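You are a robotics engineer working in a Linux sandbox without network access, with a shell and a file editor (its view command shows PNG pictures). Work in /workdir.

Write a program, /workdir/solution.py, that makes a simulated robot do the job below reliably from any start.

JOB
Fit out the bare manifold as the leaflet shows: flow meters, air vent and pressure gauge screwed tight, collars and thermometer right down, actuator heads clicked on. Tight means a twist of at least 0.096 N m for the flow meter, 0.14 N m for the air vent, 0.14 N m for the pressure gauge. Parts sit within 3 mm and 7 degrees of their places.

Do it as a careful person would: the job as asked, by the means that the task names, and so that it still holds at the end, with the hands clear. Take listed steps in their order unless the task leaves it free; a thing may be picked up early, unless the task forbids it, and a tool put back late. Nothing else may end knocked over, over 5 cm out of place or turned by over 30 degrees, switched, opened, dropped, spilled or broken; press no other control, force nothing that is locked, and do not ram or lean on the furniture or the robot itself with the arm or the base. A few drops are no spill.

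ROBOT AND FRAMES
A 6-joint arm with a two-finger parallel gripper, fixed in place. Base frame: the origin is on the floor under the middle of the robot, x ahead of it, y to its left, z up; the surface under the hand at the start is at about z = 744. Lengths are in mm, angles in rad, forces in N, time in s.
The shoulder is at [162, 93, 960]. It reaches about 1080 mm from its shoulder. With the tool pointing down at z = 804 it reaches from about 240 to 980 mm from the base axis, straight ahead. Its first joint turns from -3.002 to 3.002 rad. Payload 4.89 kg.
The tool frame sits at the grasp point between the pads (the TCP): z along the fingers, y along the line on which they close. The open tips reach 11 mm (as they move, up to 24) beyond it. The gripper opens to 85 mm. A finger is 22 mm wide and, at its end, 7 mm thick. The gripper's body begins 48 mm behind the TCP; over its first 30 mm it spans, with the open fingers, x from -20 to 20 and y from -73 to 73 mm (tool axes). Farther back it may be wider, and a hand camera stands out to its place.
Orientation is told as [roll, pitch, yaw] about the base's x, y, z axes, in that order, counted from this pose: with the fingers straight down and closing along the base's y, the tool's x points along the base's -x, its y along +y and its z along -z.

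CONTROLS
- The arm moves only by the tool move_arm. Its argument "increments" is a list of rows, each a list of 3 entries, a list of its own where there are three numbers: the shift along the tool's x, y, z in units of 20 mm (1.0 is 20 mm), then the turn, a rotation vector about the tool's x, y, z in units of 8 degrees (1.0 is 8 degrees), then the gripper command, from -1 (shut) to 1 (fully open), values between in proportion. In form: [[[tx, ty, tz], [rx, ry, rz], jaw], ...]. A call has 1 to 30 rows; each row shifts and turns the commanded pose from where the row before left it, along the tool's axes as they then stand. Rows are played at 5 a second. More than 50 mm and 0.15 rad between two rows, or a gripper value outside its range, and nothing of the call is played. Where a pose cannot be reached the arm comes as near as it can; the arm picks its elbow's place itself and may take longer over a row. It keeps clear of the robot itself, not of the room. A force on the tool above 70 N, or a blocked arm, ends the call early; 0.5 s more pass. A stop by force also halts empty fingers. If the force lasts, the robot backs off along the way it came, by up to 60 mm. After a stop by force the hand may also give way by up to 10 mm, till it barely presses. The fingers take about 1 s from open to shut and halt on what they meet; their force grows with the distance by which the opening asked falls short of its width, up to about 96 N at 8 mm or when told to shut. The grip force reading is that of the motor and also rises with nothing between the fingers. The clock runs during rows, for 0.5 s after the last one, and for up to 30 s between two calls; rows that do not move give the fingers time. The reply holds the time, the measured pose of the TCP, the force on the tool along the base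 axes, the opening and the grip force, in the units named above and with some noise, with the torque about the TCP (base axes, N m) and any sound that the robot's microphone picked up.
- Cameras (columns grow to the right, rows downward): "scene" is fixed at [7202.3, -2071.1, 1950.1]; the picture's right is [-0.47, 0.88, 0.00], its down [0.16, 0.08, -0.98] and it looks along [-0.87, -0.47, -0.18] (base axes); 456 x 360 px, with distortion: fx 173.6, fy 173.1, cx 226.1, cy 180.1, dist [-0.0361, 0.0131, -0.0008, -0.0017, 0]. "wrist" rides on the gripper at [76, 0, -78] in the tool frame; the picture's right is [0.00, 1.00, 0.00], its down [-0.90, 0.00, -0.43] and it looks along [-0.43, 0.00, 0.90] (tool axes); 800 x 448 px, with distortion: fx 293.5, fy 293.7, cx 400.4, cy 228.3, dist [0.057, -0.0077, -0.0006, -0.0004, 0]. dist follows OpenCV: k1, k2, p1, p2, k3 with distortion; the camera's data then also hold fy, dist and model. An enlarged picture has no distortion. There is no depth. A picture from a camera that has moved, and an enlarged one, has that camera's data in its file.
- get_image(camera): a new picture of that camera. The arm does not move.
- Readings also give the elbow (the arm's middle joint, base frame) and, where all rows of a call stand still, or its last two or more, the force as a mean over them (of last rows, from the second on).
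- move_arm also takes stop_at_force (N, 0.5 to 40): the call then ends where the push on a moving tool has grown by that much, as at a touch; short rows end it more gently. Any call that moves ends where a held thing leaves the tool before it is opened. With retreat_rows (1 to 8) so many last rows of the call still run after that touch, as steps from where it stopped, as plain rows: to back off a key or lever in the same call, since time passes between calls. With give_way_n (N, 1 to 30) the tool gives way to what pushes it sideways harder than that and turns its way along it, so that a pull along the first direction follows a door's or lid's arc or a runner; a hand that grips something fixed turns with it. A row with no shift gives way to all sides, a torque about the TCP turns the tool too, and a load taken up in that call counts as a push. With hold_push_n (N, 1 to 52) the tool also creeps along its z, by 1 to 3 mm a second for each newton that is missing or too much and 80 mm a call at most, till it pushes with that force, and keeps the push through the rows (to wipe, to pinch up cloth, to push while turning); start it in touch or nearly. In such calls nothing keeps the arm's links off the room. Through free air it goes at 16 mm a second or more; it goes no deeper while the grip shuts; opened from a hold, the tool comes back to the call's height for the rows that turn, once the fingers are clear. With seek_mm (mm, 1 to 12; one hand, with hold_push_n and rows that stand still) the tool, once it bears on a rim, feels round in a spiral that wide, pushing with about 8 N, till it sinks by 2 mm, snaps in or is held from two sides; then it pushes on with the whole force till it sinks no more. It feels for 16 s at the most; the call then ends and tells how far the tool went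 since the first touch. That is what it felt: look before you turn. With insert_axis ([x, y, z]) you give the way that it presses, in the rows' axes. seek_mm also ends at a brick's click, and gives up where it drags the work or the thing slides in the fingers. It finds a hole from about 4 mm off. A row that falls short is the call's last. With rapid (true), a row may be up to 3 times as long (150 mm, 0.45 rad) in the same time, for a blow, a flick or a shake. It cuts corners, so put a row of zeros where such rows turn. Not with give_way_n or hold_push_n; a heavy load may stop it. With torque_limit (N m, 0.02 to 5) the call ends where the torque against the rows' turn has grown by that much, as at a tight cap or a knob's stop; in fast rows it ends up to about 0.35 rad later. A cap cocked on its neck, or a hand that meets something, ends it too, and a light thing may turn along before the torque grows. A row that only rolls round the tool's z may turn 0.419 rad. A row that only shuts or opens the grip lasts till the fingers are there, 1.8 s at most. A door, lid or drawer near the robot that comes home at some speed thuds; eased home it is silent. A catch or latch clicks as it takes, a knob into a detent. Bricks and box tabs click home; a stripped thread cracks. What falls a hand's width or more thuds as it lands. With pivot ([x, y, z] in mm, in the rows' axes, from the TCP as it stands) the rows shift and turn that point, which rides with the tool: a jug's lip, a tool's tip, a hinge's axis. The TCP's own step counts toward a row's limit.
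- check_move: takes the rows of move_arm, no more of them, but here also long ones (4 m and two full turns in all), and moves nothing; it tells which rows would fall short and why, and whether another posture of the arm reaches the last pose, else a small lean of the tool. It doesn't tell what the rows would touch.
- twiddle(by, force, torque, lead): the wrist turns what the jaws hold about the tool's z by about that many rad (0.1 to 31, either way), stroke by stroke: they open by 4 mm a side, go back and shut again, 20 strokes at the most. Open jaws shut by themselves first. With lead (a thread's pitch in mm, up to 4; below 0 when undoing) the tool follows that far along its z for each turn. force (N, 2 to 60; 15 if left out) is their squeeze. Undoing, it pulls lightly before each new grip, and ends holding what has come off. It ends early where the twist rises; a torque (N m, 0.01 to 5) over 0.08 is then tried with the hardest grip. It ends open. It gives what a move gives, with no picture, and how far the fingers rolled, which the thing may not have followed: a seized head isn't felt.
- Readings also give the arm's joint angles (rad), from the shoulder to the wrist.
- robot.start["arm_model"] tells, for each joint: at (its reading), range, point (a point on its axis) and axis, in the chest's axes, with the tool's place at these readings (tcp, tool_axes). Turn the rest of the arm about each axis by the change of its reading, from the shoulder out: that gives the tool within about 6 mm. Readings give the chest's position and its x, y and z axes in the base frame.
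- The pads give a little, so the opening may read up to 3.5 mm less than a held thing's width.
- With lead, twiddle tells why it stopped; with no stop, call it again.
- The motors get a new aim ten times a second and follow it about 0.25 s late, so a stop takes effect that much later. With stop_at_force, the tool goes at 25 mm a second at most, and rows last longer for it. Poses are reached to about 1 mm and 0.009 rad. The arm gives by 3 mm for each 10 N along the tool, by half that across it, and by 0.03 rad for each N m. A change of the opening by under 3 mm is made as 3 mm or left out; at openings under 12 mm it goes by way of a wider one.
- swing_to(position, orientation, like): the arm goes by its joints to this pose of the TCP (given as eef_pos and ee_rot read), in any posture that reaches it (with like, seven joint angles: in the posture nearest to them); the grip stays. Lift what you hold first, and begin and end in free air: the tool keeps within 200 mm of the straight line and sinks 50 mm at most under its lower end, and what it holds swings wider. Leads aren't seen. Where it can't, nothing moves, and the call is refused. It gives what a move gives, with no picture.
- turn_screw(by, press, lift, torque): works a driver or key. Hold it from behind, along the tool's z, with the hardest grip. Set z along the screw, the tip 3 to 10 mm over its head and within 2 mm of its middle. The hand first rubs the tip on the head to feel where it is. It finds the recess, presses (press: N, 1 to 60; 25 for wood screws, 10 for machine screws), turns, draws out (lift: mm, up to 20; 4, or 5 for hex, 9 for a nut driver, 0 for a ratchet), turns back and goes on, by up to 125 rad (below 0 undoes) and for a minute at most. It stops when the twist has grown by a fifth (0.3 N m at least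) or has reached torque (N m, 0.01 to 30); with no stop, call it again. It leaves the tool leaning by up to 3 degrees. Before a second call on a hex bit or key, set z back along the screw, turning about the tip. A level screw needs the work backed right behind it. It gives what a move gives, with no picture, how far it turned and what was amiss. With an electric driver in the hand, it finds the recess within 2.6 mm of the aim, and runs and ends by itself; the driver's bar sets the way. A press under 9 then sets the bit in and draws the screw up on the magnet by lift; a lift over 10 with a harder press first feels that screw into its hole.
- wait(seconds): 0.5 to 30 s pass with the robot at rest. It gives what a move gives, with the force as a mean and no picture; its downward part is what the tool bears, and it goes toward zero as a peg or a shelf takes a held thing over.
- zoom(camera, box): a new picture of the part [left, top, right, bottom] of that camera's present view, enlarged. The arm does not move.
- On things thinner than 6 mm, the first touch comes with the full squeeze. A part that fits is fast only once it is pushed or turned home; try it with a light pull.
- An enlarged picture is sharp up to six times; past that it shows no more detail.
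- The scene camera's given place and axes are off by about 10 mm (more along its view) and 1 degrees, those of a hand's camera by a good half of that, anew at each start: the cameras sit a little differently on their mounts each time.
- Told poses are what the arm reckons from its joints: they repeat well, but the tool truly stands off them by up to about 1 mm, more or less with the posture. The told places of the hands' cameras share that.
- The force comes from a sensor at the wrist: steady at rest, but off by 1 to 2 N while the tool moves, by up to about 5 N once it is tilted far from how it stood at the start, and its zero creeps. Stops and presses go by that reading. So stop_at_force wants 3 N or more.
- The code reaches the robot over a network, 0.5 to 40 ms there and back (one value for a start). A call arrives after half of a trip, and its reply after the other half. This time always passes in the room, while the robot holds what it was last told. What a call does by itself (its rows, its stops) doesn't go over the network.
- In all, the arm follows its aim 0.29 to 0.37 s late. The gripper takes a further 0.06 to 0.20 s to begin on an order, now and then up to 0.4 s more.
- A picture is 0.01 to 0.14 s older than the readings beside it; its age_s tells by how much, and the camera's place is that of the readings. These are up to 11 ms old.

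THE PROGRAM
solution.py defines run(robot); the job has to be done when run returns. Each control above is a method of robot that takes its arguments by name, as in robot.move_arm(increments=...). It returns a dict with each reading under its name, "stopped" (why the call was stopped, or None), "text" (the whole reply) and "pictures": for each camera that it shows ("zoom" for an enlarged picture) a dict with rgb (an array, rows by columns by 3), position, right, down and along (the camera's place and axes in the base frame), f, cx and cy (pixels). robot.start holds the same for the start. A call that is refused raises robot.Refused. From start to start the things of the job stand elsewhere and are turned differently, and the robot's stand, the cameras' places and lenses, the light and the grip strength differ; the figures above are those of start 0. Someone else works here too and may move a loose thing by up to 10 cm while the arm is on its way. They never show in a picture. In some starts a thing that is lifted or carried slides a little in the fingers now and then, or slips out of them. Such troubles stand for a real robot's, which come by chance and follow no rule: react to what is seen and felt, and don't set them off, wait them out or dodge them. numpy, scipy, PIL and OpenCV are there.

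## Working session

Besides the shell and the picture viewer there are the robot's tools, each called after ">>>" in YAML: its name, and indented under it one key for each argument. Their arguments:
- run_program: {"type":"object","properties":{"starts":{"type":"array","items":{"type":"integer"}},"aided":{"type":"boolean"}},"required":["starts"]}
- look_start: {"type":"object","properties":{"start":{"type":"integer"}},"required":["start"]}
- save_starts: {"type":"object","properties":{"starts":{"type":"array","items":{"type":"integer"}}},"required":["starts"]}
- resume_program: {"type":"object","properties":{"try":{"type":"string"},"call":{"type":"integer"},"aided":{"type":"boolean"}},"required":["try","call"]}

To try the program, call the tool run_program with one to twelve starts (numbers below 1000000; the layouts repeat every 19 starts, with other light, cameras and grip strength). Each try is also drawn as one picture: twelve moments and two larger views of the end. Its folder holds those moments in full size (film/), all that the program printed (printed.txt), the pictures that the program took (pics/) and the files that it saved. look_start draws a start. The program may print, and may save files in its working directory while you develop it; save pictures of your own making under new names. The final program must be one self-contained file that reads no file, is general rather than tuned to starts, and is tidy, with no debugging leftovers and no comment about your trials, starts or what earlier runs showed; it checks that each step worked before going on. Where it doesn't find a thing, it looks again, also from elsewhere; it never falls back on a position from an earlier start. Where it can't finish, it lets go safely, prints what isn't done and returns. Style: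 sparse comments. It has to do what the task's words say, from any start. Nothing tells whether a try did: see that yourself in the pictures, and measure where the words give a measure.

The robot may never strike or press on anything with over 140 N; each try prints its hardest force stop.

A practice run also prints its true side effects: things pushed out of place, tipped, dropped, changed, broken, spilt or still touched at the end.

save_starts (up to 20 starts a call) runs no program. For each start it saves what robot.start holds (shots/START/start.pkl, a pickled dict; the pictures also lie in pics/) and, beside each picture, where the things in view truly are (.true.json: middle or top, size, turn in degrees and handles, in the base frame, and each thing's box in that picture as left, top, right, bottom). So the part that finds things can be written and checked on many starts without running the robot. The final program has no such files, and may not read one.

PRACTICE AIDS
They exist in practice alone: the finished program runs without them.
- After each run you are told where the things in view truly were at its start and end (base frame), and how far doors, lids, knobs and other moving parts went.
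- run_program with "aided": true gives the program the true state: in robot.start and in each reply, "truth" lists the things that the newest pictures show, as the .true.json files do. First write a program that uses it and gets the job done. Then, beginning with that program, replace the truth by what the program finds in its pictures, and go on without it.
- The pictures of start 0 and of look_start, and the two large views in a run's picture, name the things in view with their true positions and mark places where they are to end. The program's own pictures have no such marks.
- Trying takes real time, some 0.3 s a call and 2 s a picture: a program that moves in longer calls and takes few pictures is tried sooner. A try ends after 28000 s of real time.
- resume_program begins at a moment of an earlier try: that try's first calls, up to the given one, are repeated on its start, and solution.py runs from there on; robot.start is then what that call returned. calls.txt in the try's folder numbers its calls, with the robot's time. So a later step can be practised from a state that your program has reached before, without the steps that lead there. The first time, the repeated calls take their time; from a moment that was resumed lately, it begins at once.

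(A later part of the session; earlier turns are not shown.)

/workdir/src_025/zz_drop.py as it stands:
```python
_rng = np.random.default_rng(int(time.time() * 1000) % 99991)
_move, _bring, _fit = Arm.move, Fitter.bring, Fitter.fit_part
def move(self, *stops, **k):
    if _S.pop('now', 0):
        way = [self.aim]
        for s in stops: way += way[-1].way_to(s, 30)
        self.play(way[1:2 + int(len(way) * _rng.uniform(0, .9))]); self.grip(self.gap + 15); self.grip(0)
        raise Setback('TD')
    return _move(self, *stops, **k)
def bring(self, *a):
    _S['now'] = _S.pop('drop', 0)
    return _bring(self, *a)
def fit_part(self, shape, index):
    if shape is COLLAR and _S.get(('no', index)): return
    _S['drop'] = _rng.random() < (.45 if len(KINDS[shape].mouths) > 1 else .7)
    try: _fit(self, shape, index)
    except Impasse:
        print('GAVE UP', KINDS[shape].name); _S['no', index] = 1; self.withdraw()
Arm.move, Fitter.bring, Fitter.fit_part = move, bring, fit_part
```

```bash
cd /workdir && ls && wc -l src/* && cat build.sh && cat lg
```

```text
build.sh
dev
lg
pics
runs
shots
solution.py
src
src_014
src_018
src_025
start0
  103 src/a_head.py
  138 src/b_camera.py
  205 src/c_shapes.py
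  184 src/d_fit.py
  253 src/e_hand.py
  110 src/f_scene.py
  189 src/g_plan.py
  484 src/h_job.py
   80 src/z_debug.py
   19 src/zz_drop.py
 1765 total
#!/bin/bash
cd /workdir; cat src/[a-y]_*.py > solution.py; [ "$1" = final ] || cat src/z_debug.py >> solution.py; [ "$1" = drop ] && cat src/zz_drop.py >> solution.py; python -m py_compile solution.py && rm -rf __pycache__ && wc -l solution.py
#!/bin/bash
# lg RUN FROM TO [pattern to drop]
awk -v a=$2 -v b=$3 '$1+0>=a && $1+0<=b' /workdir/runs/$1*/log.txt | grep -v -E "${4:-XXXX}" | sed -e 's/stopped in row/SIR/; s/  */ /g; s/\[ /[/g; s/ cpu .*//; s/stops so far.* N//' | cut -c1-170
```

```bash
cd /workdir && cat src/h_job.py
```

```text
# ---------------------------------------------------------------- the job

class Fitter:
    def __init__(self, robot):
        self.robot, self.arm, self.camera = robot, Arm(robot), Camera()
        self.scene = self.planner = self.held = self.lost_at = None
        self.first_picture, self.first_pose = robot.start['pictures']['wrist'], self.arm.pose
        self.eye = (self.first_picture['position'] - self.first_pose.place) @ self.first_pose.axes
        self.overviews, self.bare_spots = [], []

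    # ------------------------------------------------------------ looking

    def view(self, picture, screens):
        pose = self.arm.pose
        fingers = np.array([list(product(*box.T)) for box in finger_boxes(self.arm.gap)])
        return View(picture, self.camera, np.array([*pose.place + fingers @ pose.axes.T, *screens]))

    def look(self, screens=()):
        self.arm.rest()
        return self.view(self.robot.get_image(camera='wrist')['pictures']['wrist'], screens)

    def zoom(self, point, radius, screens=()):
        self.arm.rest()
        pose, first = self.arm.pose, View(self.first_picture, self.camera, None)
        point = self.first_pose.place + self.first_pose.axes @ ((point - pose.place) @ pose.axes)
        size = np.array(first.rgb.shape[1::-1])
        half = size * min(radius * first.focal[0] / length(point - first.place) / size[1], .5)
        middle = np.clip(first.project(point), half, size - half)
        box = np.r_[middle - half, middle + half].round().astype(int).tolist()
        return self.view(self.robot.zoom(camera='wrist', box=box)['pictures']['zoom'], screens)

    def eye_at(self, pose):
        return pose.place + pose.axes @ self.eye

    def hidden(self, body, pose):
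        return self.scene.hidden(body, self.eye_at(pose))

    def vantage(self, point, away, yaw, tilt):
        """A pose that shows the point clear of the fingers; yaw counts from facing away from the base."""
        axes = pointing(bearing(point - SHOULDER) + yaw * DEG, tilt * DEG)
        return Pose(point - axes @ (away * heading(np.pi, 11 * DEG) + self.eye), axes)

    def go(self, *choices):
        """Goes to the first of these poses that there is a clear way to; tells whether there was one."""
        for goal in choices:
            if self.planner:
                clear = self.planner.room([goal], self.arm.gap, self.held) > 10
                stops = clear and self.planner.route(goal, self.held)
            else:
                stops = goal.in_reach and self.arm.can_follow(goal) and [goal]
            if stops:
                self.arm.move(*stops, roughly=True)
                return True
        return False

    def look_round(self, point, away, angles=((-55, 10), (0, -18), (55, 10)), screens=()):
        return [self.look(screens) for yaw, tilt in angles
                if self.go(*(self.vantage(point, away + more, yaw, tilt + lean)
                             for more, lean in ((0, 0), (60, 0), (30, 12), (30, -12), (60, 25))))]

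    def sightings(self):
        """Yields rough finds of the manifold, going on to wherever the most brass and wood shows."""
        grid = lattice([300, 0, ROUGH_TABLE_HEIGHT + 40], 700, 20)
        untried = (abs(length(grid[..., :2]) - 570) < 130) & (grid[..., 0] > 150)
        yellow, spot = np.zeros(untried.shape, np.float32), self.arm.pose.place
        while untried.any():
            if self.go(Pose(np.r_[spot[:2], ROUGH_TABLE_HEIGHT + 390], pointing(bearing(spot)))):
                view = self.look()
                mouths, score = find_manifold([view], spot, 500, [ROUGH_TABLE_HEIGHT])
                if score > .25:
                    yield mouths
                pixels = view.project(grid)
                red, green, blue = cv2.split(np.exp(view.tones(pixels)))
                yellow = np.maximum(yellow, (np.minimum(red, green) - blue) * view.shows(pixels))
            untried &= length((grid - spot)[..., :2]) > 170
            promise = np.where(untried, blur(yellow, 3) - length(grid - spot) / 300, -np.inf)
            spot = grid.reshape(-1, 3)[promise.argmax()].astype(float)

    def survey(self):
        """Finds the manifold, calibrates the camera on the way, and lists the loose parts."""
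        for mouths in self.sightings():
            rough = Scene(mouths)
            middle = rough.at(0, -45, 100)
            ends = sorted((rough.at(x, -45, 0) for x in (-310, 330)), key=lambda p: length(p - self.arm.pose.place))
            views, close = self.look_round(ends[0], 440), []
            views += self.look_round(rough.at(0, -45, 0), 460, ((35, 0), (0, 20), (-35, 0)))
            for yaw, tilt in ((-60, 20), (0, -20), (60, 20)):
                if self.go(self.vantage(middle, 310, yaw, tilt), self.vantage(middle, 310, yaw, tilt / 2)):
                    views.append(self.look())
                    close.append(self.zoom(middle, 115))
            views += self.look_round(ends[1], 440, ((55, 10), (0, -18), (-55, 10)))
            self.camera.balance(views)
            points = self.camera.calibrate(views)
            mouths, score = find_manifold(best_views(views, middle, 5), middle, 220,
                                          ROUGH_TABLE_HEIGHT + np.arange(-36, 37, 4))
            if score > .3:
                self.scene = Scene(fit(mouths, close, (2, 1.5, 1), (5, 5, 5, 0, 0, .05, .03)))
                self.scene.find_stand(points)
                self.planner, self.overviews = Planner(self.arm, self.scene), views
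                self.scene.admit([body for shape, end in product(KINDS, ends) for body in
                                  find_parts(shape, views, self.scene, end, 340, not KINDS[shape].twist)])
                self.bare_spots = [b.middle for b in self.scene.loose]
                return
        raise Impasse('the manifold is nowhere to be seen')

    def search(self, shape, point, reach=240):
        """Looks afresh at the surroundings of the point, for this part above all."""
        point = np.r_[point[:2], self.scene.table]
        self.arm.grip(OPEN)
        views = self.look_round(point, 370, ((-60, 12), (0, -20), (60, 12), (0, 12), (0, 42)), self.scene.screens())
        if len(views) < 2:
            return
        self.overviews = views + [v for v in self.overviews if length((v.place - point)[:2]) > 250][:9]
        before = self.scene.loose
        self.scene.loose = [b for b in before if length(b.middle - point) > reach - 50]
        self.scene.admit([body for other in KINDS if self.scene.lacking(other) for body in
                          find_parts(other, views, self.scene, point, reach, other is shape or not KINDS[other].twist)])
        self.scene.admit([b for b in before if b.shape is not shape])

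    def screens_for(self, body):
        return self.scene.screens() if body.middle[2] < self.scene.table + 60 and self.scene.over_board(body) else ()

    def close_looks(self, body):
        """Enlarged pictures from two sides, taken where the pipework hides the least."""
        close = []
        for side, tilt in ((-1, 12), (1, -2)):
            poses = [self.vantage(body.middle, away, side * yaw, tilt + lean)
                     for yaw, lean, away in product((35, 10, 65), (0, 12, -15, 28, -28, 42), (240, 310))]
            if self.go(*sorted(poses, key=lambda pose: round(4 * self.hidden(body, pose)))):
                close.append(self.zoom(body.middle, 60, self.screens_for(body)))
        if not close:
            raise Setback('no place to look at the part from')
        return close

    def inspect(self, body):
        """The body as two close looks show it, with those looks; None if it is not there."""
        close = self.close_looks(body)
        guesses = [body] + rest_guesses(body, close, self.scene)
        views = close + best_views(self.overviews, body.middle, 3)
        best = max((settle(g, views, (4, 3, 2, 1.5, 1), close) for g in guesses), key=lambda b: b.score)
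        return (best if best.score > .25 else None), close

    def locate(self, shape):
        """A loose part of this shape, seen from close by."""
        places = [self.scene.at(x, y, 0) for x, y in
                  ((330, -60), (-330, -40), (0, -110), (380, 170), (520, -60), (0, 60), (-380, 170))]
        if shape in (METER, COLLAR):
            places.insert(0, places.pop(1))
        if self.lost_at is not None:
            self.search(shape, self.lost_at)
            self.lost_at = None
        for _ in range(len(places) + 4):
            known = [b for b in self.scene.loose if b.shape is shape]
            if known:
                old = max(known, key=lambda b: distance(b.skin, self.scene.solids(b)).min())
                body, close = self.inspect(old)
                self.scene.loose.remove(old)
                if body:
                    self.scene.loose.append(body)
                    return body, close
                self.search(shape, old.middle)
                self.scene.loose = [b for b in self.scene.loose
                                    if b.shape is not shape or length(b.middle - old.middle) > 4]
            elif places:
                self.search(shape, places.pop(0))
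        raise Impasse('the part is nowhere to be seen')

    # ------------------------------------------------------------ handling

    @property
    def holding(self):
        return bool(self.held) and self.arm.gap > self.arm.opening + 3

    def check_hold(self):
        if not self.holding:
            raise Setback('the part has left the fingers')

    def take(self, held):
        self.arm.grip(0)
        self.held = held
        self.check_hold()

    def pick(self, body, close, target):
        """Takes the part up, after a last look from just before it; tells whether the hold is a proper one."""
        proper = self.planner.reach_for(body, self.planner.grasps(body, target))
        plan = proper or self.planner.reach_for(body, self.planner.snatches(body))
        if not plan:
            self.planner.tried.clear()
            raise Setback('the part cannot be reached')
        (planned, held, _, self.arm.opening), stops, way_out = plan
        self.arm.move(*stops)
        pose = planned
        if self.hidden(body, self.arm.pose) < .3:
            view = self.zoom(body.middle, 50, self.screens_for(body))
            fresh = settle(body, close + [view], (2, 1.5, 1), [view])
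            moved = length(fresh.middle - body.middle) > 3 or angle(fresh.axis, body.axis) > 10 * DEG
            if moved or fresh.score < min(.2, body.score / 2):
                raise Setback('the part is no longer where it was')
            pose = pose.bringing(held, fresh)
        if self.arm.feel(pose, 7) and length(self.arm.pose.place - pose.place) > 2.5:
            raise Setback('the fingers met something')
        self.take(held)
        self.scene.loose.remove(body)
        self.arm.move(*(Pose(p.place + pose.place - planned.place, p.axes @ planned.axes.T @ pose.axes)
                        for p in way_out), stride=10, roughly=True)
        return bool(proper)

    def look_at_held(self):
        """Measures how the part now sits in the fingers; tells whether it has slid."""
        middle = self.arm.pose.carries(self.held).middle
        view = self.zoom(middle, 55, self.scene.screens_before(middle, self.eye_at(self.arm.pose)))
        self.check_hold()
        pose = self.arm.pose
        seen = find_in_hand(pose.carries(self.held), view, pose.axes)
        if seen.score < .2:
            raise Setback('the part is not seen between the fingers')
        seen = pose.holds(seen)
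        slid = length(seen.foot - self.held.foot) > 1.8 or angle(seen.axis, self.held.axis) > 3 * DEG
        if slid:
            self.held = seen
        return slid

    def ease(self):
        for _ in range(4):
            if length(self.arm.force) > 7:
                self.arm.bear_down(2)

    def let_go(self, spare):
        """Opens the fingers by this much and draws them back, or back and up where the arm's reach ends."""
        arm = self.arm
        arm.grip(max(arm.gap + spare, arm.opening))
        self.held = None
        arm.anchor()
        for back in (65, 30, 0):
            stops = arm.aim.backed(back), arm.aim.backed(back).shifted((65 - back) * UP)
            if stops[-1].in_reach and arm.can_follow(*stops):
                arm.move(*stops, stride=14, roughly=True)
                return

    def lay_down(self):
        """Puts the held part on the freest spot among those where the table is known to be."""
        scene = self.scene
        known = np.array(self.bare_spots + [scene.at(x, y, 0) for x in (-172, 172) for y in (-148, 54)])
        grid = lattice(scene.origin + 15 * UP, 600, 10)
        free = np.minimum(distance(grid.reshape(-1, 3), scene.solids()).reshape(grid.shape[:2]), 75)
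        inside = -(ConvexHull(known[:, :2]).equations @ np.dstack([grid[..., :2], 1 + 0 * free])[..., None]).max((2, 3))
        merit = np.float32((free + np.minimum(inside, 30) / 2 - abs(length(grid[..., :2]) - 660) / 15 + 50)
                           * (inside > 0) * (free > 35))
        for pose in islice(self.planner.lay_downs(self.held, grid[peaks(merit, 3, 4)].astype(float)), 20):
            stops = self.planner.route(pose.shifted(55 * UP), self.held, [pose])
            if stops:
                self.arm.move(*stops, stride=30, roughly=True)
                self.check_hold()
                self.arm.feel(pose.shifted(-2 * UP), 4, 2)
                scene.loose.append(pose.carries(self.held))
                self.let_go(12)
                return
        raise Setback('no free spot to put the part down')

    def bring(self, target, mouth):
        """Carries the held part to just above its place; tells whether it is held fit for that."""
        lift = mouth.foot[2] - target.foot[2] + 14 + (66 * target.scale if target.shape is COLLAR else 0)
        for _ in range(4):
            self.check_hold()
            for pose in islice(self.planner.placings(self.held, target, target.width + 6), 8):
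                if KINDS[target.shape].twist and pose.tilt < 4 * DEG:
                    pose = self.planner.sweep(pose, target.width + 8)[0].bringing(self.held, target)
                stops = self.planner.route(pose.shifted(lift * UP), self.held, [pose])
                if stops:
                    break
            else:
                return False
            self.arm.move(*stops, stride=30)
            if not self.look_at_held():
                break
        return True

    # ------------------------------------------------------------ fitting

    def height_over(self, target):
        return self.arm.pose.carries(self.held).foot[2] - target.foot[2]

    def enter(self, target, mouth):
        """Lowers the held part until it has found its way in."""
        arm = self.arm
        arm.tare()
        goal = arm.aim.bringing(self.held, target)
        entered = mouth.foot[2] - target.foot[2] - KINDS[target.shape].entry
        if self.height_over(target) > 45:
            arm.feel(goal.shifted(16 * UP), 5, 4)
        for spiral in (2, 4, 4):
            arm.feel(goal.shifted(-1.5 * UP), 5, 1.8)
            for _ in range(2):
                if self.height_over(target) > entered - 1:
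                    arm.bear_down(10)
            self.check_hold()
            before, guided = arm.pose.place, False
            if self.height_over(target) > entered:
                felt = arm.play([arm.aim] * 4, hold_push_n=9, seek_mm=spiral, insert_axis=(-arm.aim.axes[2]).tolist())
                guided = 'two sides' in str(felt) and length((arm.pose.place - before)[:2]) < 2.5
                self.check_hold()
            if self.height_over(target) < entered + guided:
                return
            goal = arm.aim.shifted(-UP * self.height_over(target))
        raise Setback('the part does not go in')

    def stroke(self, span, free, twist):
        """Turns by up to `span`, briskly for the first `free` of it; returns the twist at the end."""
        arm = self.arm
        idle, end = arm.twist, arm.aim.roll + span
        stopped = free > 0 and arm.roll(min(free, span), .4, LEAD, torque_limit=1.2 * twist)
        if not stopped and free < span:
            arm.roll(end - arm.aim.roll, .12, LEAD, torque_limit=1.2 * twist)
        for _ in range(10):
            if arm.twist - idle < 2 * twist and arm.aim.roll < end - .03:
                arm.roll(.05, .1)
        return arm.twist - idle

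    def screw_in(self, target, height):
        """Turns the part stroke by stroke until it takes well over the twist that it needs."""
        arm, kind, opening = self.arm, KINDS[target.shape], target.width + 8
        turned, free, took = 0., (height - .8) * 2 * np.pi / LEAD, [0.]
        while turned < 40:
            held = holds(target.shape, target.scale)[0 if turned < 22 else len(kind.tips) - 1][1]
            seated = Pose(target.foot, pointing(bearing(target.foot))).bringing(held, target)
            start, span = self.planner.sweep(seated, opening)
            start = start.shifted(max(height - LEAD * turned / (2 * np.pi), 0) * UP)
            if self.held:
                self.ease()
            arm.grip(opening)
            if self.held and arm.aim.tilt < 4 * DEG:
                arm.roll(start.roll - arm.aim.roll, .4)
            else:
                if self.held:
                    self.let_go(0)
                self.hover(start.shifted(70 * UP), target.moved(height * UP))
            arm.move(start, stride=10)
            self.take(held)
            arm.tare()
            took.append(self.stroke(span, min(free, 14.5) - turned, kind.twist))
            turned += max(arm.pose.roll - start.roll, .5)
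            if took[-1] > 2 * kind.twist or min(took[-2:]) > 1.4 * kind.twist:
                return True
        return False

    def push_home(self, target):
        """Presses the held part down as hard as the grip bears, until it is home."""
        self.arm.tare()
        for force in (12, 26, 34, 41, 47, 52):
            self.arm.bear_down(min(force, .8 * self.arm.reading['grasp_force']))
            self.check_hold()
            if force > 25 and (self.arm.clicked or self.height_over(target) < (-2.5 if target.shape is HEAD else 1.5)):
                return

    def hover(self, pose, beneath):
        """Goes to the pose, minding the part beneath it."""
        self.scene.fitted.append(beneath)
        stops = self.planner.route(pose)
        self.scene.fitted.remove(beneath)
        if not stops:
            raise Setback('no way to the part')
        self.arm.move(*stops)

    def come_over(self, held, body, gap):
        """Returns the pose for holding a part on the manifold that way, having gone above it."""
        self.arm.grip(gap)
        for pose in self.planner.placings(held, body, gap):
            self.hover(pose.shifted(70 * UP), body)
            return pose
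        raise Setback('no room at the part')

    def press_head(self, target, height):
        """Presses a head that stands on its valve with the fingertips until it clicks."""
        radius, shoulder = target.scale * np.array(HEAD_SHOULDER)
        pressed = Body(HEAD, UP * (tip_reach(2 * radius) + shoulder), -UP, target.scale)
        pose = self.come_over(pressed, target.moved(height * UP), 2 * radius)
        self.arm.tare()
        self.arm.move(pose.shifted(8 * UP), stride=12)
        self.arm.feel(pose.shifted(-(height + 3) * UP), 5, 1.8)
        for force in (12, 20, 28, 34, 40, 45, 50, 54, 58, 60):
            self.arm.bear_down(force)
            if (self.arm.clicked and force > 25) or self.arm.pose.place[2] < pose.place[2] - height - 4:
                return

    def seen_over(self, target, views):
        """How far above its seat the views show the part; None if it is not on its mouth."""
        shifts = np.arange(-3, 14, .5)[:, None] * UP
        body = target.moved(shifts[np.prod(agreement([target], views, shifts)[:2], 0).argmax()])
        body = fit([body], views, (1.5, 1), (.3, .3, 4, 0, 0, 0, 0))[0]
        return body.foot[2] - target.foot[2] if np.prod(agreement([body], views)[:2]) > .2 else None

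    def finish(self, target, mouth, height):
        """Makes fast a part that has entered its mouth, and lets go; tells whether that worked."""
        fast = True
        if KINDS[target.shape].twist:
            fast = self.screw_in(target, height)
        elif target.shape is HEAD and not self.held:
            self.press_head(target, height)
        else:
            if not self.held:
                held = holds(target.shape, target.scale)[0][1]
                self.arm.feel(self.come_over(held, target.moved(height * UP), target.width + 10), 7)
                self.take(held)
                self.enter(target, mouth)
            self.push_home(target)
            fast = self.arm.clicked or target.shape is not HEAD
        self.ease()
        self.let_go(7)
        return fast

    def recover(self, target, entered):
        """Gets the hand clear after a setback; returns the part's height if it is on its mouth."""
        self.arm.rest()
        self.arm.anchor()
        if self.holding and not entered:
            self.arm.move(self.arm.aim.shifted(25 * UP), stride=8)
            return None
        if self.held:
            self.lost_at = self.arm.pose.place
        near = length((self.arm.pose.place - target.foot)[:2]) < 60
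        if self.held or self.arm.pose.place[2] < self.scene.table + 190:
            self.let_go(8 if self.held else 0)
        return self.seen_over(target, self.close_looks(target)) if near or entered else None

    def fit_part(self, shape, index):
        """Fits one part, starting afresh after each setback."""
        target, mouth = self.scene.seat(shape, index), self.scene.mouths[index]
        height, trouble, chances = None, None, 0
        self.arm.clicked, self.lost_at = False, None
        for _ in range(12):
            try:
                if trouble:
                    height, trouble = self.recover(target, height is not None), None
                if height is None:
                    if not self.held:
                        chances = 2 if self.pick(*self.locate(shape), target) else 0
                    chances -= 1
                    if chances < 0 or not self.bring(target, mouth):
                        self.lay_down()
                        continue
                    self.enter(target, mouth)
                    height = self.height_over(target)
                fast = self.finish(target, mouth, height)
                height = self.seen_over(target, [self.zoom(target.middle, 55)])
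                if height is None or (fast and height > 2):
                    height = self.seen_over(target, self.close_looks(target))
                if height is None:
                    self.lost_at = target.foot
                elif fast and height < (4 if self.arm.clicked else 2.5):
                    self.scene.fitted.append(target)
                    return
            except (Setback, self.robot.Refused) as setback:
                trouble = setback
        raise Impasse(trouble or 'the part does not sit right')

    def withdraw(self):
        """Puts down whatever is still held and takes the hand up and away."""
        if self.holding:
            try:
                self.lay_down()
            except Setback:
                self.arm.anchor()
                self.arm.feel(Pose(np.r_[self.arm.aim.place[:2], self.scene.table], self.arm.aim.axes), 4)
                self.let_go(10)
        place = self.arm.aim.place
        self.go(*(Pose(np.r_[spot[:2], self.scene.table + 320], pointing(bearing(spot)))
                  for spot in (place, self.scene.at(0, -130, 0))))


def run(robot):
    fitter = Fitter(robot)
    steps = [(shape, index) for shape, kind in KINDS.items() for index in kind.mouths]
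    try:
        try:
            fitter.survey()
            while steps:
                fitter.fit_part(*steps[0])
                steps.pop(0)
        finally:
            if fitter.planner:
                fitter.withdraw()
    except (Setback, Impasse, robot.Refused) as reason:
        print('Stopped:', reason)
    print('Not done: ' + ', '.join(KINDS[shape].name for shape, _ in steps) if steps else 'The manifold is fitted out.')
```

```bash
cd /workdir && ls runs | tail -14 && tail -n 90 runs/030_start104*/log.txt | sed -e 's/stopped in row/SIR/; s/  */ /g; s/\[ /[/g; s/ cpu .*//; s/stops so far.* N//' | cut -c1-200
```

```text
029_start98
029_start99
030_start102
030_start103
030_start104
030_start105
030_start106
030_start107
030_start108
030_start109
030_start110
030_start111
030_start112
030_start113
 572 853.8 mv 8 [593.0, -372.2, 958.0] q6 0.01 F [-0.1 0.1 0. ] Tz -0.03 gap 26.0 0
 572 856.0 < finish True
 574 857.0 pic 69
 574 857.0 < seen_over 0.87
 574 857.0 > fit_part [actuator head 8]
 576 857.0 mv 11 [264.3, -589.4, 926.3] q6 0.42 F [0.6 0.6 -0.3] Tz -0.04 gap 26.0 0
 578 861.0 pic 70
 580 861.0 mv 11 [293.1, -610.7, 922.8] q6 -0.78 F [0. 0.9 -0.7] Tz -0.02 gap 26.0 0
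 582 864.8 pic 71
 582 864.8 < inspect [<head [262.9 -589.3 768.5] lean 90 az -46 s0.54> [V70 V71]]
 582 864.8 > pick 
 584 864.8 mv 8 [296.3, -624.2, 809.8] q6 -0.32 F [0.8 0.7 -0.2] Tz 0.08 gap 54.8 0
 586 870.3 pic 72
 587 870.3 mv 15 stop_a=7 [267.4, -594.2, 774.4] q6 -0.34 F [0.2 0.5 0.3] Tz 0.01 gap 54.8 0
 588 874.1 mv 1 [267.4, -594.2, 774.5] q6 -0.34 F [1.1 0.3 0.4] Tz 0.09 gap 38.0 31
 589 876.2 mv 6 [267.5, -594.2, 814.0] q6 -0.34 F [0.8 0.6 -0.7] Tz 0.08 gap 38.0 31
 589 878.0 < pick True
 589 878.0 > bring 
 591 878.0 mv 30 [550.6, -408.8, 939.4] q6 -1.58 F [0.2 0.6 -0.3] Tz -0.05 gap 38.0 32
 592 884.7 mv 4 [549.9, -409.3, 877.2] q6 -1.58 F [0.3 0.4 -0.4] Tz -0.02 gap 38.0 31
 594 887.1 pic 73
 594 887.1 < find_in_hand <head [555.1 -406.9 871. ] lean 1 az 16 s0.41>
 594 887.1 > enter 
 595 887.1 mv 15 stop_a=5 [550.0, -409.6, 863.8] q6 -1.58 F [0.3 -0.4 1.8] Tz -0.03 gap 38.0 31 SIR 11: FORCE
 595 890.3 > push_home 
 596 890.3 mv 3 [550.6, -409.5, 863.1] q6 -1.58 F [-1.1 1.3 4.7] Tz -0.12 gap 38.0 31
 597 891.5 mv 4 [551.0, -409.4, 862.1] q6 -1.58 F [-1.7 0.3 12.9] Tz -0.08 gap 38.0 32
 598 892.9 mv 3 [550.6, -409.9, 859.8] q6 -1.58 F [-4.5 -1.7 15.4] Tz -0.05 gap 38.0 31
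 599 894.2 mv 2 [550.5, -410.0, 859.4] q6 -1.58 F [-3.9 0. 20.1] Tz -0.06 gap 38.0 31
 600 895.2 mv 2 [550.5, -410.1, 859.3] q6 -1.58 F [-3.4 0.4 21. ] Tz -0.05 gap 38.0 32
 601 896.2 mv 2 [550.4, -409.8, 859.1] q6 -1.59 F [-3.8 0.8 23. ] Tz -0.05 gap 38.0 31
 602 897.2 mv 4 [550.3, -409.7, 859.0] q6 -1.59 F [3.5 -1.8 11.2] Tz -0.13 gap 38.0 31
 603 898.6 mv 2 [550.4, -409.8, 859.1] q6 -1.59 F [2. -1.1 6.7] Tz -0.06 gap 38.0 31
 604 899.7 mv 2 [550.4, -409.8, 859.1] q6 -1.59 F [2.2 -1.4 4.3] Tz -0.07 gap 38.0 31
 605 900.7 mv 1 [550.4, -409.8, 859.1] q6 -1.59 F [-0.3 0.7 -1.1] Tz -0.07 gap 45.6 0
 607 902.8 mv 8 [511.1, -426.1, 907.2] q6 -1.68 F [0.1 1.1 -1.4] Tz -0.08 gap 45.6 0
 607 905.0 < finish False
 609 906.0 pic 74
 609 906.0 < seen_over 5.33
 609 906.0 > press_head 
 610 906.0 mv 1 [511.2, -426.0, 907.3] q6 -1.68 F [-0.8 0.8 -0.7] Tz -0.1 gap 18.4 0
 612 907.5 mv 13 [556.4, -407.7, 969.1] q6 -0.00 F [-0.8 -0.6 -2.3] Tz -0.03 gap 18.4 0
 613 910.7 mv 7 [555.1, -407.4, 907.6] q6 -0.00 F [-0.2 1.3 1.4] Tz -0.02 gap 18.4 0
 614 912.7 mv 11 stop_a=5 [554.8, -407.5, 899.2] q6 -0.00 F [-0.1 0.1 1.8] Tz -0.01 gap 18.4 1 SIR 9: FORCE
 615 914.9 mv 3 [554.8, -407.5, 899.1] q6 -0.00 F [-1. 0.9 7.4] Tz 0.0 gap 18.4 0
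 616 916.1 mv 3 [555.0, -407.8, 899.1] q6 -0.00 F [-1.6 2.2 16.2] Tz 0.0 gap 18.4 0
 617 917.4 mv 3 [555.1, -407.9, 899.0] q6 -0.00 F [-1.3 1.1 22.1] Tz 0.01 gap 18.8 1
 618 918.6 mv 3 [555.5, -408.1, 898.4] q6 -0.00 F [-1.6 1.6 28.2] Tz -0.01 gap 19.2 1
 619 919.8 mv 3 [554.9, -408.1, 894.4] q6 -0.00 F [0.4 1.2 2.9] Tz -0.03 gap 18.4 0 heard: snap  (the readings are from after the stop)
 620 920.9 mv 1 [554.8, -407.7, 893.9] q6 -0.00 F [0.4 0.4 1.7] Tz -0.02 gap 25.6 0 
 622 922.0 mv 8 [554.8, -407.5, 959.0] q6 -0.00 F [0.2 0.2 -0.2] Tz -0.02 gap 25.6 0 
 622 924.2 < finish True
 624 925.2 pic 75
 624 925.2 < seen_over 0.49
 624 925.2 > fit_part [actuator head 6]
 626 925.2 mv 8 [348.3, -539.3, 925.1] q6 0.42 F [0.1 0.7 1.2] Tz -0.02 gap 25.6 0 
 628 928.5 pic 76
 630 928.5 mv 11 [381.1, -556.8, 921.0] q6 -0.78 F [0. 0.5 1.6] Tz -0.01 gap 25.6 0 
 632 932.3 pic 77
 632 932.3 < inspect [<head [345.3 -538.6 767.9] lean 91 az -148 s0.47> [V76 V77]]
 632 932.3 > pick 
 634 932.3 mv 21 [299.7, -567.5, 809.7] q6 0.69 F [0.8 1.7 1.2] Tz -0.07 gap 54.5 0 
 636 939.9 pic 78
 637 939.9 mv 15 stop_a=7 [335.6, -544.2, 776.4] q6 0.75 F [0.1 1.9 0.8] Tz -0.14 gap 54.5 0 
 638 943.6 mv 1 [335.5, -544.2, 776.4] q6 0.75 F [0.2 2. 1.3] Tz -0.11 gap 38.0 32 
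 639 945.0 mv 5 [335.9, -543.6, 815.8] q6 0.75 F [0.8 2.1 0.7] Tz -0.13 gap 38.0 32 
 639 946.6 < pick True
 639 946.6 > bring 
 641 946.6 mv 26 [631.8, -329.5, 880.2] q6 1.22 F [0.5 1.4 -0.2] Tz -0.05 gap 38.0 32 
 643 953.5 pic 79
 643 953.5 < find_in_hand <head [629.7 -338.8 868.3] lean 1 az -103 s0.63>
 645 953.5 mv 2 [632.3, -327.9, 881.5] q6 1.22 F [0.2 1.4 -0.5] Tz -0.03 gap 38.0 32 
 647 955.8 pic 80
 647 955.8 < find_in_hand <head [630.1 -337.5 869.6] lean 0 az -86 s0.60>
 647 955.8 > enter 
 648 955.8 mv 15 stop_a=5 [632.8, -328.2, 866.3] q6 1.22 F [1.1 0.1 1. ] Tz -0.06 gap 38.0 31  SIR 12: FORCE
 648 959.0 > push_home 
 649 959.0 mv 3 [632.7, -328.2, 866.3] q6 1.22 F [0.6 1.4 4.4] Tz -0.01 gap 38.0 32 
 650 960.2 mv 3 [633.2, -328.5, 863.8] q6 1.22 F [0.5 4. 11.2] Tz -0.06 gap 38.0 32 
 651 961.4 mv 3 [633.4, -328.4, 862.4] q6 1.22 F [-0.2 4.2 14.9] Tz -0.01 gap 38.0 32 
 652 962.6 mv 2 [633.4, -328.6, 860.5] q6 1.22 F [0.7 4.7 14.1] Tz -0.05 gap 38.0 32 heard: snap 
 653 963.7 mv 3 [633.3, -328.5, 860.4] q6 1.22 F [2.3 -1. 8.4] Tz 0.0 gap 38.0 31 
 654 964.9 mv 2 [633.3, -328.5, 860.4] q6 1.22 F [0.4 -2.4 4.5] Tz 0.03 gap 38.0 32 
 655 965.9 mv 1 [633.4, -328.5, 860.4] q6 1.22 F [-1.1 0.1 0. ] Tz -0.04 gap 44.8 0 
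 657 968.0 mv 8 [642.5, -286.3, 907.0] q6 1.32 F [-1.2 0.1 -1.1] Tz -0.02 gap 44.8 0 
 657 970.2 < finish True
 659 971.2 pic 81
 659 971.2 < seen_over 1.16
 659 971.2 > withdraw 
 661 971.2 mv 15 [642.6, -286.3, 1068.7] q6 -0.25 F [-1.2 -0.8 0.5] Tz -0.02 gap 44.8 0 
```

```bash
cd /workdir && cat src/z_debug.py; grep -n -E "stroke|fit_part|screw_in" runs/030_start111*/log.txt | cut -c1-160 | head -70
```

```text
# ================= development logging
import pickle, time, traceback
np.set_printoptions(precision=1, suppress=True, linewidth=220)
cv2.setNumThreads(1)
_LOG = open('log.txt', 'w'); _PICS = []; _PK = open('log.pkl', 'wb'); _S = dict(n=0, truth=[], f=None)
def say(*a):
    f = _S['f']
    print('%4d %6.1f' % (_S['n'], f.arm.reading['clock'] if f else 0), *a, file=_LOG, flush=True)
def _d(x):
    if isinstance(x, Body):
        s = '<%s %s lean %.0f az %.0f s%.2f' % (KINDS[x.shape].name.split()[-1] if x.shape in KINDS else 'mouth', x.middle, angle(x.axis, UP) / DEG, bearing(x.axis) / DEG, x.score)
        T = [t for t in _S['truth'] if x.shape in KINDS and t['name'].endswith(KINDS[x.shape].name)]
        if T and x.score:
            t = min(T, key=lambda t: length(t['centre'] - x.middle)); s += ' err %s tilt %s' % (x.middle - t['centre'], t['tilt'])
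        return s + '>'
    if isinstance(x, Shape): return KINDS[x].name
    if isinstance(x, Pose): return '(%s tilt %.0f roll %.0f)' % (x.place, x.tilt / DEG, x.roll / DEG)
    if isinstance(x, View): return 'V%d' % x.no
    if isinstance(x, (list, tuple)): return '[' + ' '.join(_d(y) for y in x) + ']'
    if isinstance(x, float): return '%.2f' % x
    return str(x).replace('\n', '')
def _wrap(owner, name, args=True):
    fn = getattr(owner, name) if owner else globals()[name]
    def w(*a, **k):
        t = time.process_time(); sh = _d(a[1:] if owner else a[:1]) if args else ''
        if name in 'survey search pick lay_down bring enter press_head push_home fit_part recover withdraw'.split(): say('>', name, sh)
        if name == 'fit_part': _S['part'] = sh
        try: r = fn(*a, **k)
        except Exception as e:
            say('!!', name, e)
            if not hasattr(e, 'told') and (str(e), _S.get('part')) != _S.get('err'): e.told = 1; _S['err'] = str(e), _S.get('part'); print(_S['n'], name, str(e)[:44])
            raise
        if r is not None and name not in ('bring', 'look_at_held') or name == 'seen_over': say('<', name, _d(r), 'cpu %.1f' % (time.process_time() - t))
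        return r
    setattr(owner, name, w) if owner else globals().__setitem__(name, w)
for _n in 'survey search inspect pick look_at_held lay_down bring enter screw_in stroke push_home press_head seen_over finish fit_part recover withdraw'.split():
    if hasattr(Fitter, _n): _wrap(Fitter, _n, _n in ('search', 'inspect', 'fit_part'))
_wrap(None, 'find_in_hand', False)
_admit = Scene.admit
def admit(self, g):
    _admit(self, g)
    for b in self.loose: say('   ', _d(b))
Scene.admit = admit
_view = Fitter.view
def view(self, pic, scr):
    v = _view(self, pic, scr); v.no = len(_PICS); q = dict(pic); q['rgb'] = cv2.imencode('.png', pic['rgb'])[1]
    h = self.held
    _PICS.append(0); pickle.dump(dict(name='', pic=q, p=self.arm.pose.place, R=self.arm.pose.axes, gap=self.arm.gap, truth=_S['last'], call=_S['n'], held=h and (KINDS[h.shape].name, h.foot, h.axis)), _PK); _PK.flush()
    say('  pic', v.no)
    return v
Fitter.view = view
class _Robot:
    def __init__(s, r): s.r = r; s.start = r.start; s.Refused = r.Refused
    def __getattr__(s, name):
        def call(**k):
            r = getattr(s.r, name)(**k); _S['n'] += 1
            if name in ('zoom', 'get_image'):
                _S['last'] = r.get('truth')
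                for t in r.get('truth') or []:
                    _S['truth'] = [u for u in _S['truth'] if u['name'] != t['name'] or length(np.array(u['centre']) - t['centre']) > 25] + [t]
            if name == 'move_arm':
                extra = [l.replace('the force on the tool changed by as much as was asked', 'FORCE').replace('the torque grew by the amount asked', 'TORQUE').split('; the command')[0][:110] for l in r['text'].split('\n') if not l.startswith(('clock', 'eef_pos', 'ee_rot', 'contact_force:', 'torque', 'finger_gap', 'grasp_force', 'joint', 'elbow', 'chest', 'mean'))]
                say('      mv', len(k['increments']), *['%s=%.2g' % (a[:6], b) for a, b in k.items() if np.isscalar(b)], r['eef_pos'], 'q6 %.2f' % r['joint angles'][-1], 'F', np.array(r['contact_force']) - _S['f'].arm.force_zero, 'Tz', r['torque'][2], 'gap', r['finger_gap'], round(r['grasp_force']), *extra)
            if name == 'check_move' and r.get('would fall short'): say('      short', str(r['would fall short'])[:150])
            return r
        return call
_init = Fitter.__init__
def init(self, robot):
    _init(self, robot); _S['f'] = self
Fitter.__init__ = init
_run = run
def run(robot):
    try: _run(_Robot(robot))
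    except Exception: say(traceback.format_exc()); print(traceback.format_exc()[-300:])
    f = _S['f']; sc = f.scene
    if sc: pickle.dump(dict(cam=f.camera.__dict__, o=sc.origin, A=sc.axes, s=sc.scale, stand=sc.stand), open('cal.pkl', 'wb'))
    import resource
    print('fitted', len(sc.fitted) if sc else None, 'cpu', round(time.process_time()), 'MB', resource.getrusage(0).ru_maxrss // 1024)
43:  58   49.3 > fit_part [flow meter 0]
70:  87  124.7 < stroke 0.01 cpu 0.0
76:  92  135.5 < stroke 0.03 cpu 0.0
84:  99  152.4 < stroke 0.03 cpu 0.0
93: 107  165.9 < stroke 0.20 cpu 0.0
94: 107  165.9 < screw_in True cpu 0.1
100: 112  170.9 > fit_part [flow meter 1]
125: 138  210.3 < stroke 0.02 cpu 0.0
131: 143  218.1 < stroke 0.03 cpu 0.0
137: 148  225.9 < stroke 0.00 cpu 0.0
143: 153  233.3 < stroke 0.03 cpu 0.0
149: 158  240.9 < stroke 0.00 cpu 0.0
155: 163  249.1 < stroke 0.03 cpu 0.0
162: 169  258.1 < stroke 0.03 cpu 0.0
168: 174  268.2 < stroke 0.00 cpu 0.0
174: 179  279.1 < stroke -0.01 cpu 0.0
185: 189  291.6 < stroke 0.78 cpu 0.0
186: 189  291.6 < screw_in True cpu 0.3
192: 194  296.2 > fit_part [flow meter 2]
216: 219  335.6 < stroke 0.02 cpu 0.0
222: 224  342.6 < stroke 0.01 cpu 0.0
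228: 229  350.2 < stroke 0.03 cpu 0.0
235: 235  358.4 < stroke 0.03 cpu 0.0
241: 240  366.0 < stroke 0.04 cpu 0.0
247: 245  373.7 < stroke 0.02 cpu 0.0
254: 251  382.7 < stroke -0.01 cpu 0.0
260: 256  392.1 < stroke 0.00 cpu 0.0
266: 261  402.4 < stroke -0.01 cpu 0.0
275: 269  414.0 < stroke 0.20 cpu 0.0
276: 269  414.0 < screw_in True cpu 0.3
282: 274  418.4 > fit_part [collar 0]
315: 307  469.2 > fit_part [collar 1]
347: 339  517.0 > fit_part [collar 2]
377: 369  563.6 > fit_part [air vent 3]
403: 396  605.6 < stroke 0.02 cpu 0.0
409: 401  616.4 < stroke 0.03 cpu 0.0
416: 407  631.7 < stroke 0.03 cpu 0.0
426: 416  646.4 < stroke 1.02 cpu 0.0
427: 416  646.4 < screw_in True cpu 0.1
433: 421  650.8 > fit_part [pressure gauge 4]
458: 447  692.2 < stroke 0.04 cpu 0.0
464: 452  703.2 < stroke 0.01 cpu 0.0
471: 458  717.7 < stroke 0.01 cpu 0.0
479: 465  730.7 < stroke 0.28 cpu 0.0
488: 473  740.3 < stroke 1.62 cpu 0.0
489: 473  740.3 < screw_in True cpu 0.2
495: 478  744.9 > fit_part [thermometer 5]
524: 507  787.2 > fit_part [actuator head 7]
554: 537  833.3 > fit_part [actuator head 8]
584: 567  877.7 > fit_part [actuator head 6]
```

```bash
cd /workdir && ./lg 030_start111 76 112; echo ......; ./lg 030_start111 255 274; ls runs/030_start111; cat runs/030_start111/printed.txt | head -50
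```

```text
 77 110.8 pic 19
 77 110.8 < find_in_hand <meter [527.7 -369. 897.7] lean 1 az 108 s0.52>
 79 110.8 mv 2 [526.1, -365.9, 911.2] q6 -2.80 F [0.2 -0.3 -1.2] Tz 0.0 gap 19.5 48
 81 113.2 pic 20
 81 113.2 < find_in_hand <meter [526.9 -367.1 898.4] lean 0 az 25 s0.55>
 81 113.2 > enter 
 82 113.2 mv 15 stop_a=5 [526.7, -365.7, 891.4] q6 -2.80 F [0. 0.5 1.4] Tz 0.0 gap 19.5 49 SIR 13: FORCE
 83 116.6 mv 1 [525.9, -366.0, 891.6] q6 -2.80 F [0.2 0.2 0.9] Tz 0.0 gap 32.5 0
 84 117.9 mv 1 [525.9, -366.0, 891.6] q6 -2.79 F [0.4 0. 0.7] Tz 0.0 gap 32.5 0
 85 118.7 mv 2 [526.6, -367.5, 890.7] q6 -2.79 F [0.7 0.1 0.6] Tz -0.01 gap 32.5 0
 86 119.8 mv 1 [527.1, -367.2, 890.9] q6 -2.79 F [2.8 0.5 0.9] Tz -0.01 gap 19.5 49
 87 121.3 mv 14 torque=0.12 [527.3, -367.1, 889.6] q6 2.79 F [1. 0.8 -0.4] Tz 0.0 gap 19.5 49
 87 124.7 < stroke 0.01
 88 124.7 mv 1 [526.6, -367.7, 889.6] q6 2.79 F [-2.5 -0.5 -0.3] Tz 0.0 gap 32.5 0
 89 126.0 mv 14 [526.7, -367.8, 889.6] q6 -2.79 F [-2.5 -0.6 -0.4] Tz -0.01 gap 32.5 0
 90 129.5 mv 2 [526.7, -367.8, 889.7] q6 -2.79 F [-2.5 -0.6 -0.8] Tz -0.01 gap 32.5 0
 91 130.6 mv 1 [527.4, -367.6, 889.9] q6 -2.79 F [-0.5 0.3 -0.2] Tz -0.01 gap 19.5 49
 92 132.1 mv 14 torque=0.12 [527.5, -367.2, 888.6] q6 2.80 F [0.3 1. -0.5] Tz 0.02 gap 19.5 49
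 92 135.5 < stroke 0.03
 93 135.5 mv 1 [526.8, -367.8, 888.6] q6 2.79 F [-2.2 -0.1 0. ] Tz -0.01 gap 32.0 0
 94 136.6 mv 14 [526.5, -367.3, 888.6] q6 -2.79 F [-1.6 -0.3 0.4] Tz 0.0 gap 32.0 0
 95 140.1 mv 2 [526.5, -367.3, 888.6] q6 -2.79 F [-1.8 -0.3 0.5] Tz 0.0 gap 32.0 0
 96 141.2 mv 1 [527.1, -366.9, 888.3] q6 -2.79 F [0.8 -0.1 0.5] Tz -0.01 gap 19.2 49
 97 142.6 mv 4 torque=0.12 [527.0, -366.9, 888.0] q6 -1.38 F [-2.5 -0.1 -0.8] Tz 0.02 gap 19.2 49
 98 144.1 mv 30 torque=0.12 [527.0, -366.8, 887.4] q6 2.20 F [-3.3 -0.3 -0.4] Tz 0.01 gap 19.2 49
 99 150.8 mv 5 torque=0.12 [527.0, -366.8, 887.3] q6 2.79 F [-2.7 -0.6 -0.8] Tz 0.02 gap 19.2 49
 99 152.4 < stroke 0.03
 100 152.4 mv 1 [527.2, -367.1, 888.2] q6 2.79 F [-3.4 -0.6 -1.1] Tz -0.01 gap 32.5 0
 101 153.7 mv 14 [526.4, -367.2, 887.5] q6 -2.80 F [-2.8 -0.2 0.1] Tz -0.02 gap 32.5 0
 102 157.2 mv 2 [526.4, -367.2, 887.6] q6 -2.79 F [-2.5 -0.1 0. ] Tz -0.01 gap 32.5 0
 103 158.3 mv 1 [526.9, -367.0, 887.7] q6 -2.79 F [-2.3 -0.1 0.2] Tz -0.03 gap 19.5 49
 104 159.8 mv 30 torque=0.12 [527.2, -366.7, 887.4] q6 -1.20 F [-0.1 -0.1 -0.4] Tz -0.12 gap 19.5 48 SIR 15: TORQUE
 105 163.3 mv 1 [527.2, -366.7, 887.4] q6 -1.16 F [-0.3 -0.6 -0.5] Tz 0.13 gap 19.5 49
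 106 164.2 mv 1 [527.2, -366.7, 887.4] q6 -1.11 F [0.1 0.4 -1. ] Tz 0.15 gap 19.5 49
 107 165.0 mv 1 [527.2, -366.7, 887.4] q6 -1.06 F [-0.4 -0.7 -1.1] Tz 0.17 gap 19.5 49
 107 165.9 < stroke 0.20
 107 165.9 < screw_in True
 108 165.9 mv 1 [527.2, -366.7, 887.4] q6 -1.05 F [-0.4 -0.8 -1. ] Tz 0.0 gap 26.5 0
 110 167.6 mv 8 [526.8, -366.6, 952.5] q6 -1.05 F [-0.1 -0.3 -1.3] Tz -0.02 gap 26.5 0
 110 169.9 < finish True
 112 170.9 pic 21
 112 170.9 < seen_over 0.97
 112 170.9 > fit_part [flow meter 1]
......
 255 386.7 mv 1 [451.2, -436.1, 887.7] q6 -2.79 F [0. 0.8 -0.1] Tz 0.02 gap 19.2 49
 256 388.2 mv 16 torque=0.12 [451.1, -436.1, 887.2] q6 -0.87 F [-2.1 -1.3 -0.4] Tz 0.02 gap 19.2 49
 256 392.1 < stroke 0.00
 257 392.1 mv 1 [451.1, -436.1, 887.3] q6 -0.87 F [-1.9 -1. -0.4] Tz -0.01 gap 32.0 0
 258 393.4 mv 5 [451.2, -436.2, 887.3] q6 -2.79 F [-2.4 -0.7 -0.3] Tz 0.0 gap 32.5 0
 259 395.0 mv 2 [451.2, -436.2, 887.4] q6 -2.79 F [-2.4 -0.8 -0.3] Tz 0.0 gap 32.5 0
 260 396.1 mv 1 [451.2, -436.2, 887.4] q6 -2.79 F [-2.1 -0.7 -0.3] Tz -0.02 gap 19.2 49
 261 397.6 mv 16 torque=0.12 [451.0, -436.1, 887.0] q6 -0.88 F [-0.3 0. -3. ] Tz -0.03 gap 19.2 49
 261 402.4 < stroke -0.01
 262 402.4 mv 1 [450.9, -436.1, 888.0] q6 -0.88 F [-0.1 -0.2 -0.2] Tz -0.01 gap 32.0 0
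 263 404.6 mv 5 [451.0, -436.1, 888.0] q6 -2.79 F [0.3 0.2 0. ] Tz 0.0 gap 32.5 0
 264 406.2 mv 2 [451.0, -436.2, 888.0] q6 -2.78 F [0.4 0. 0.1] Tz -0.01 gap 32.5 0
 265 407.3 mv 1 [451.1, -436.1, 888.1] q6 -2.79 F [1.1 0.2 0.1] Tz -0.03 gap 19.2 49
 266 408.8 mv 16 torque=0.12 [451.1, -436.2, 887.8] q6 -1.76 F [-1.1 -0.1 -0.2] Tz -0.12 gap 19.2 49 SIR 10: TORQUE
 267 411.4 mv 1 [451.1, -436.2, 887.8] q6 -1.72 F [-1.7 -1. -0.2] Tz 0.13 gap 19.2 49
 268 412.2 mv 1 [451.0, -436.2, 887.8] q6 -1.67 F [-1.4 0. -0.4] Tz 0.16 gap 19.2 49
 269 413.1 mv 1 [451.0, -436.2, 887.8] q6 -1.62 F [-1.5 -0.2 0.3] Tz 0.17 gap 19.2 49
 269 414.0 < stroke 0.20
 269 414.0 < screw_in True
 270 414.0 mv 1 [451.1, -436.2, 887.8] q6 -1.61 F [-1.5 -0.2 0.2] Tz 0.0 gap 26.5 0
 272 415.0 mv 8 [451.4, -436.5, 952.4] q6 -1.61 F [-1.3 -0.8 -1.1] Tz -0.02 gap 26.5 0
 272 417.3 < finish True
 274 418.4 pic 31
 274 418.4 < seen_over 0.04
 274 418.4 > fit_part [collar 0]
cal.pkl
calls.txt
film
film.png
log.pkl
log.txt
pics
printed.txt
solution.py
The manifold is fitted out.
fitted 12 cpu 76 MB 257
```

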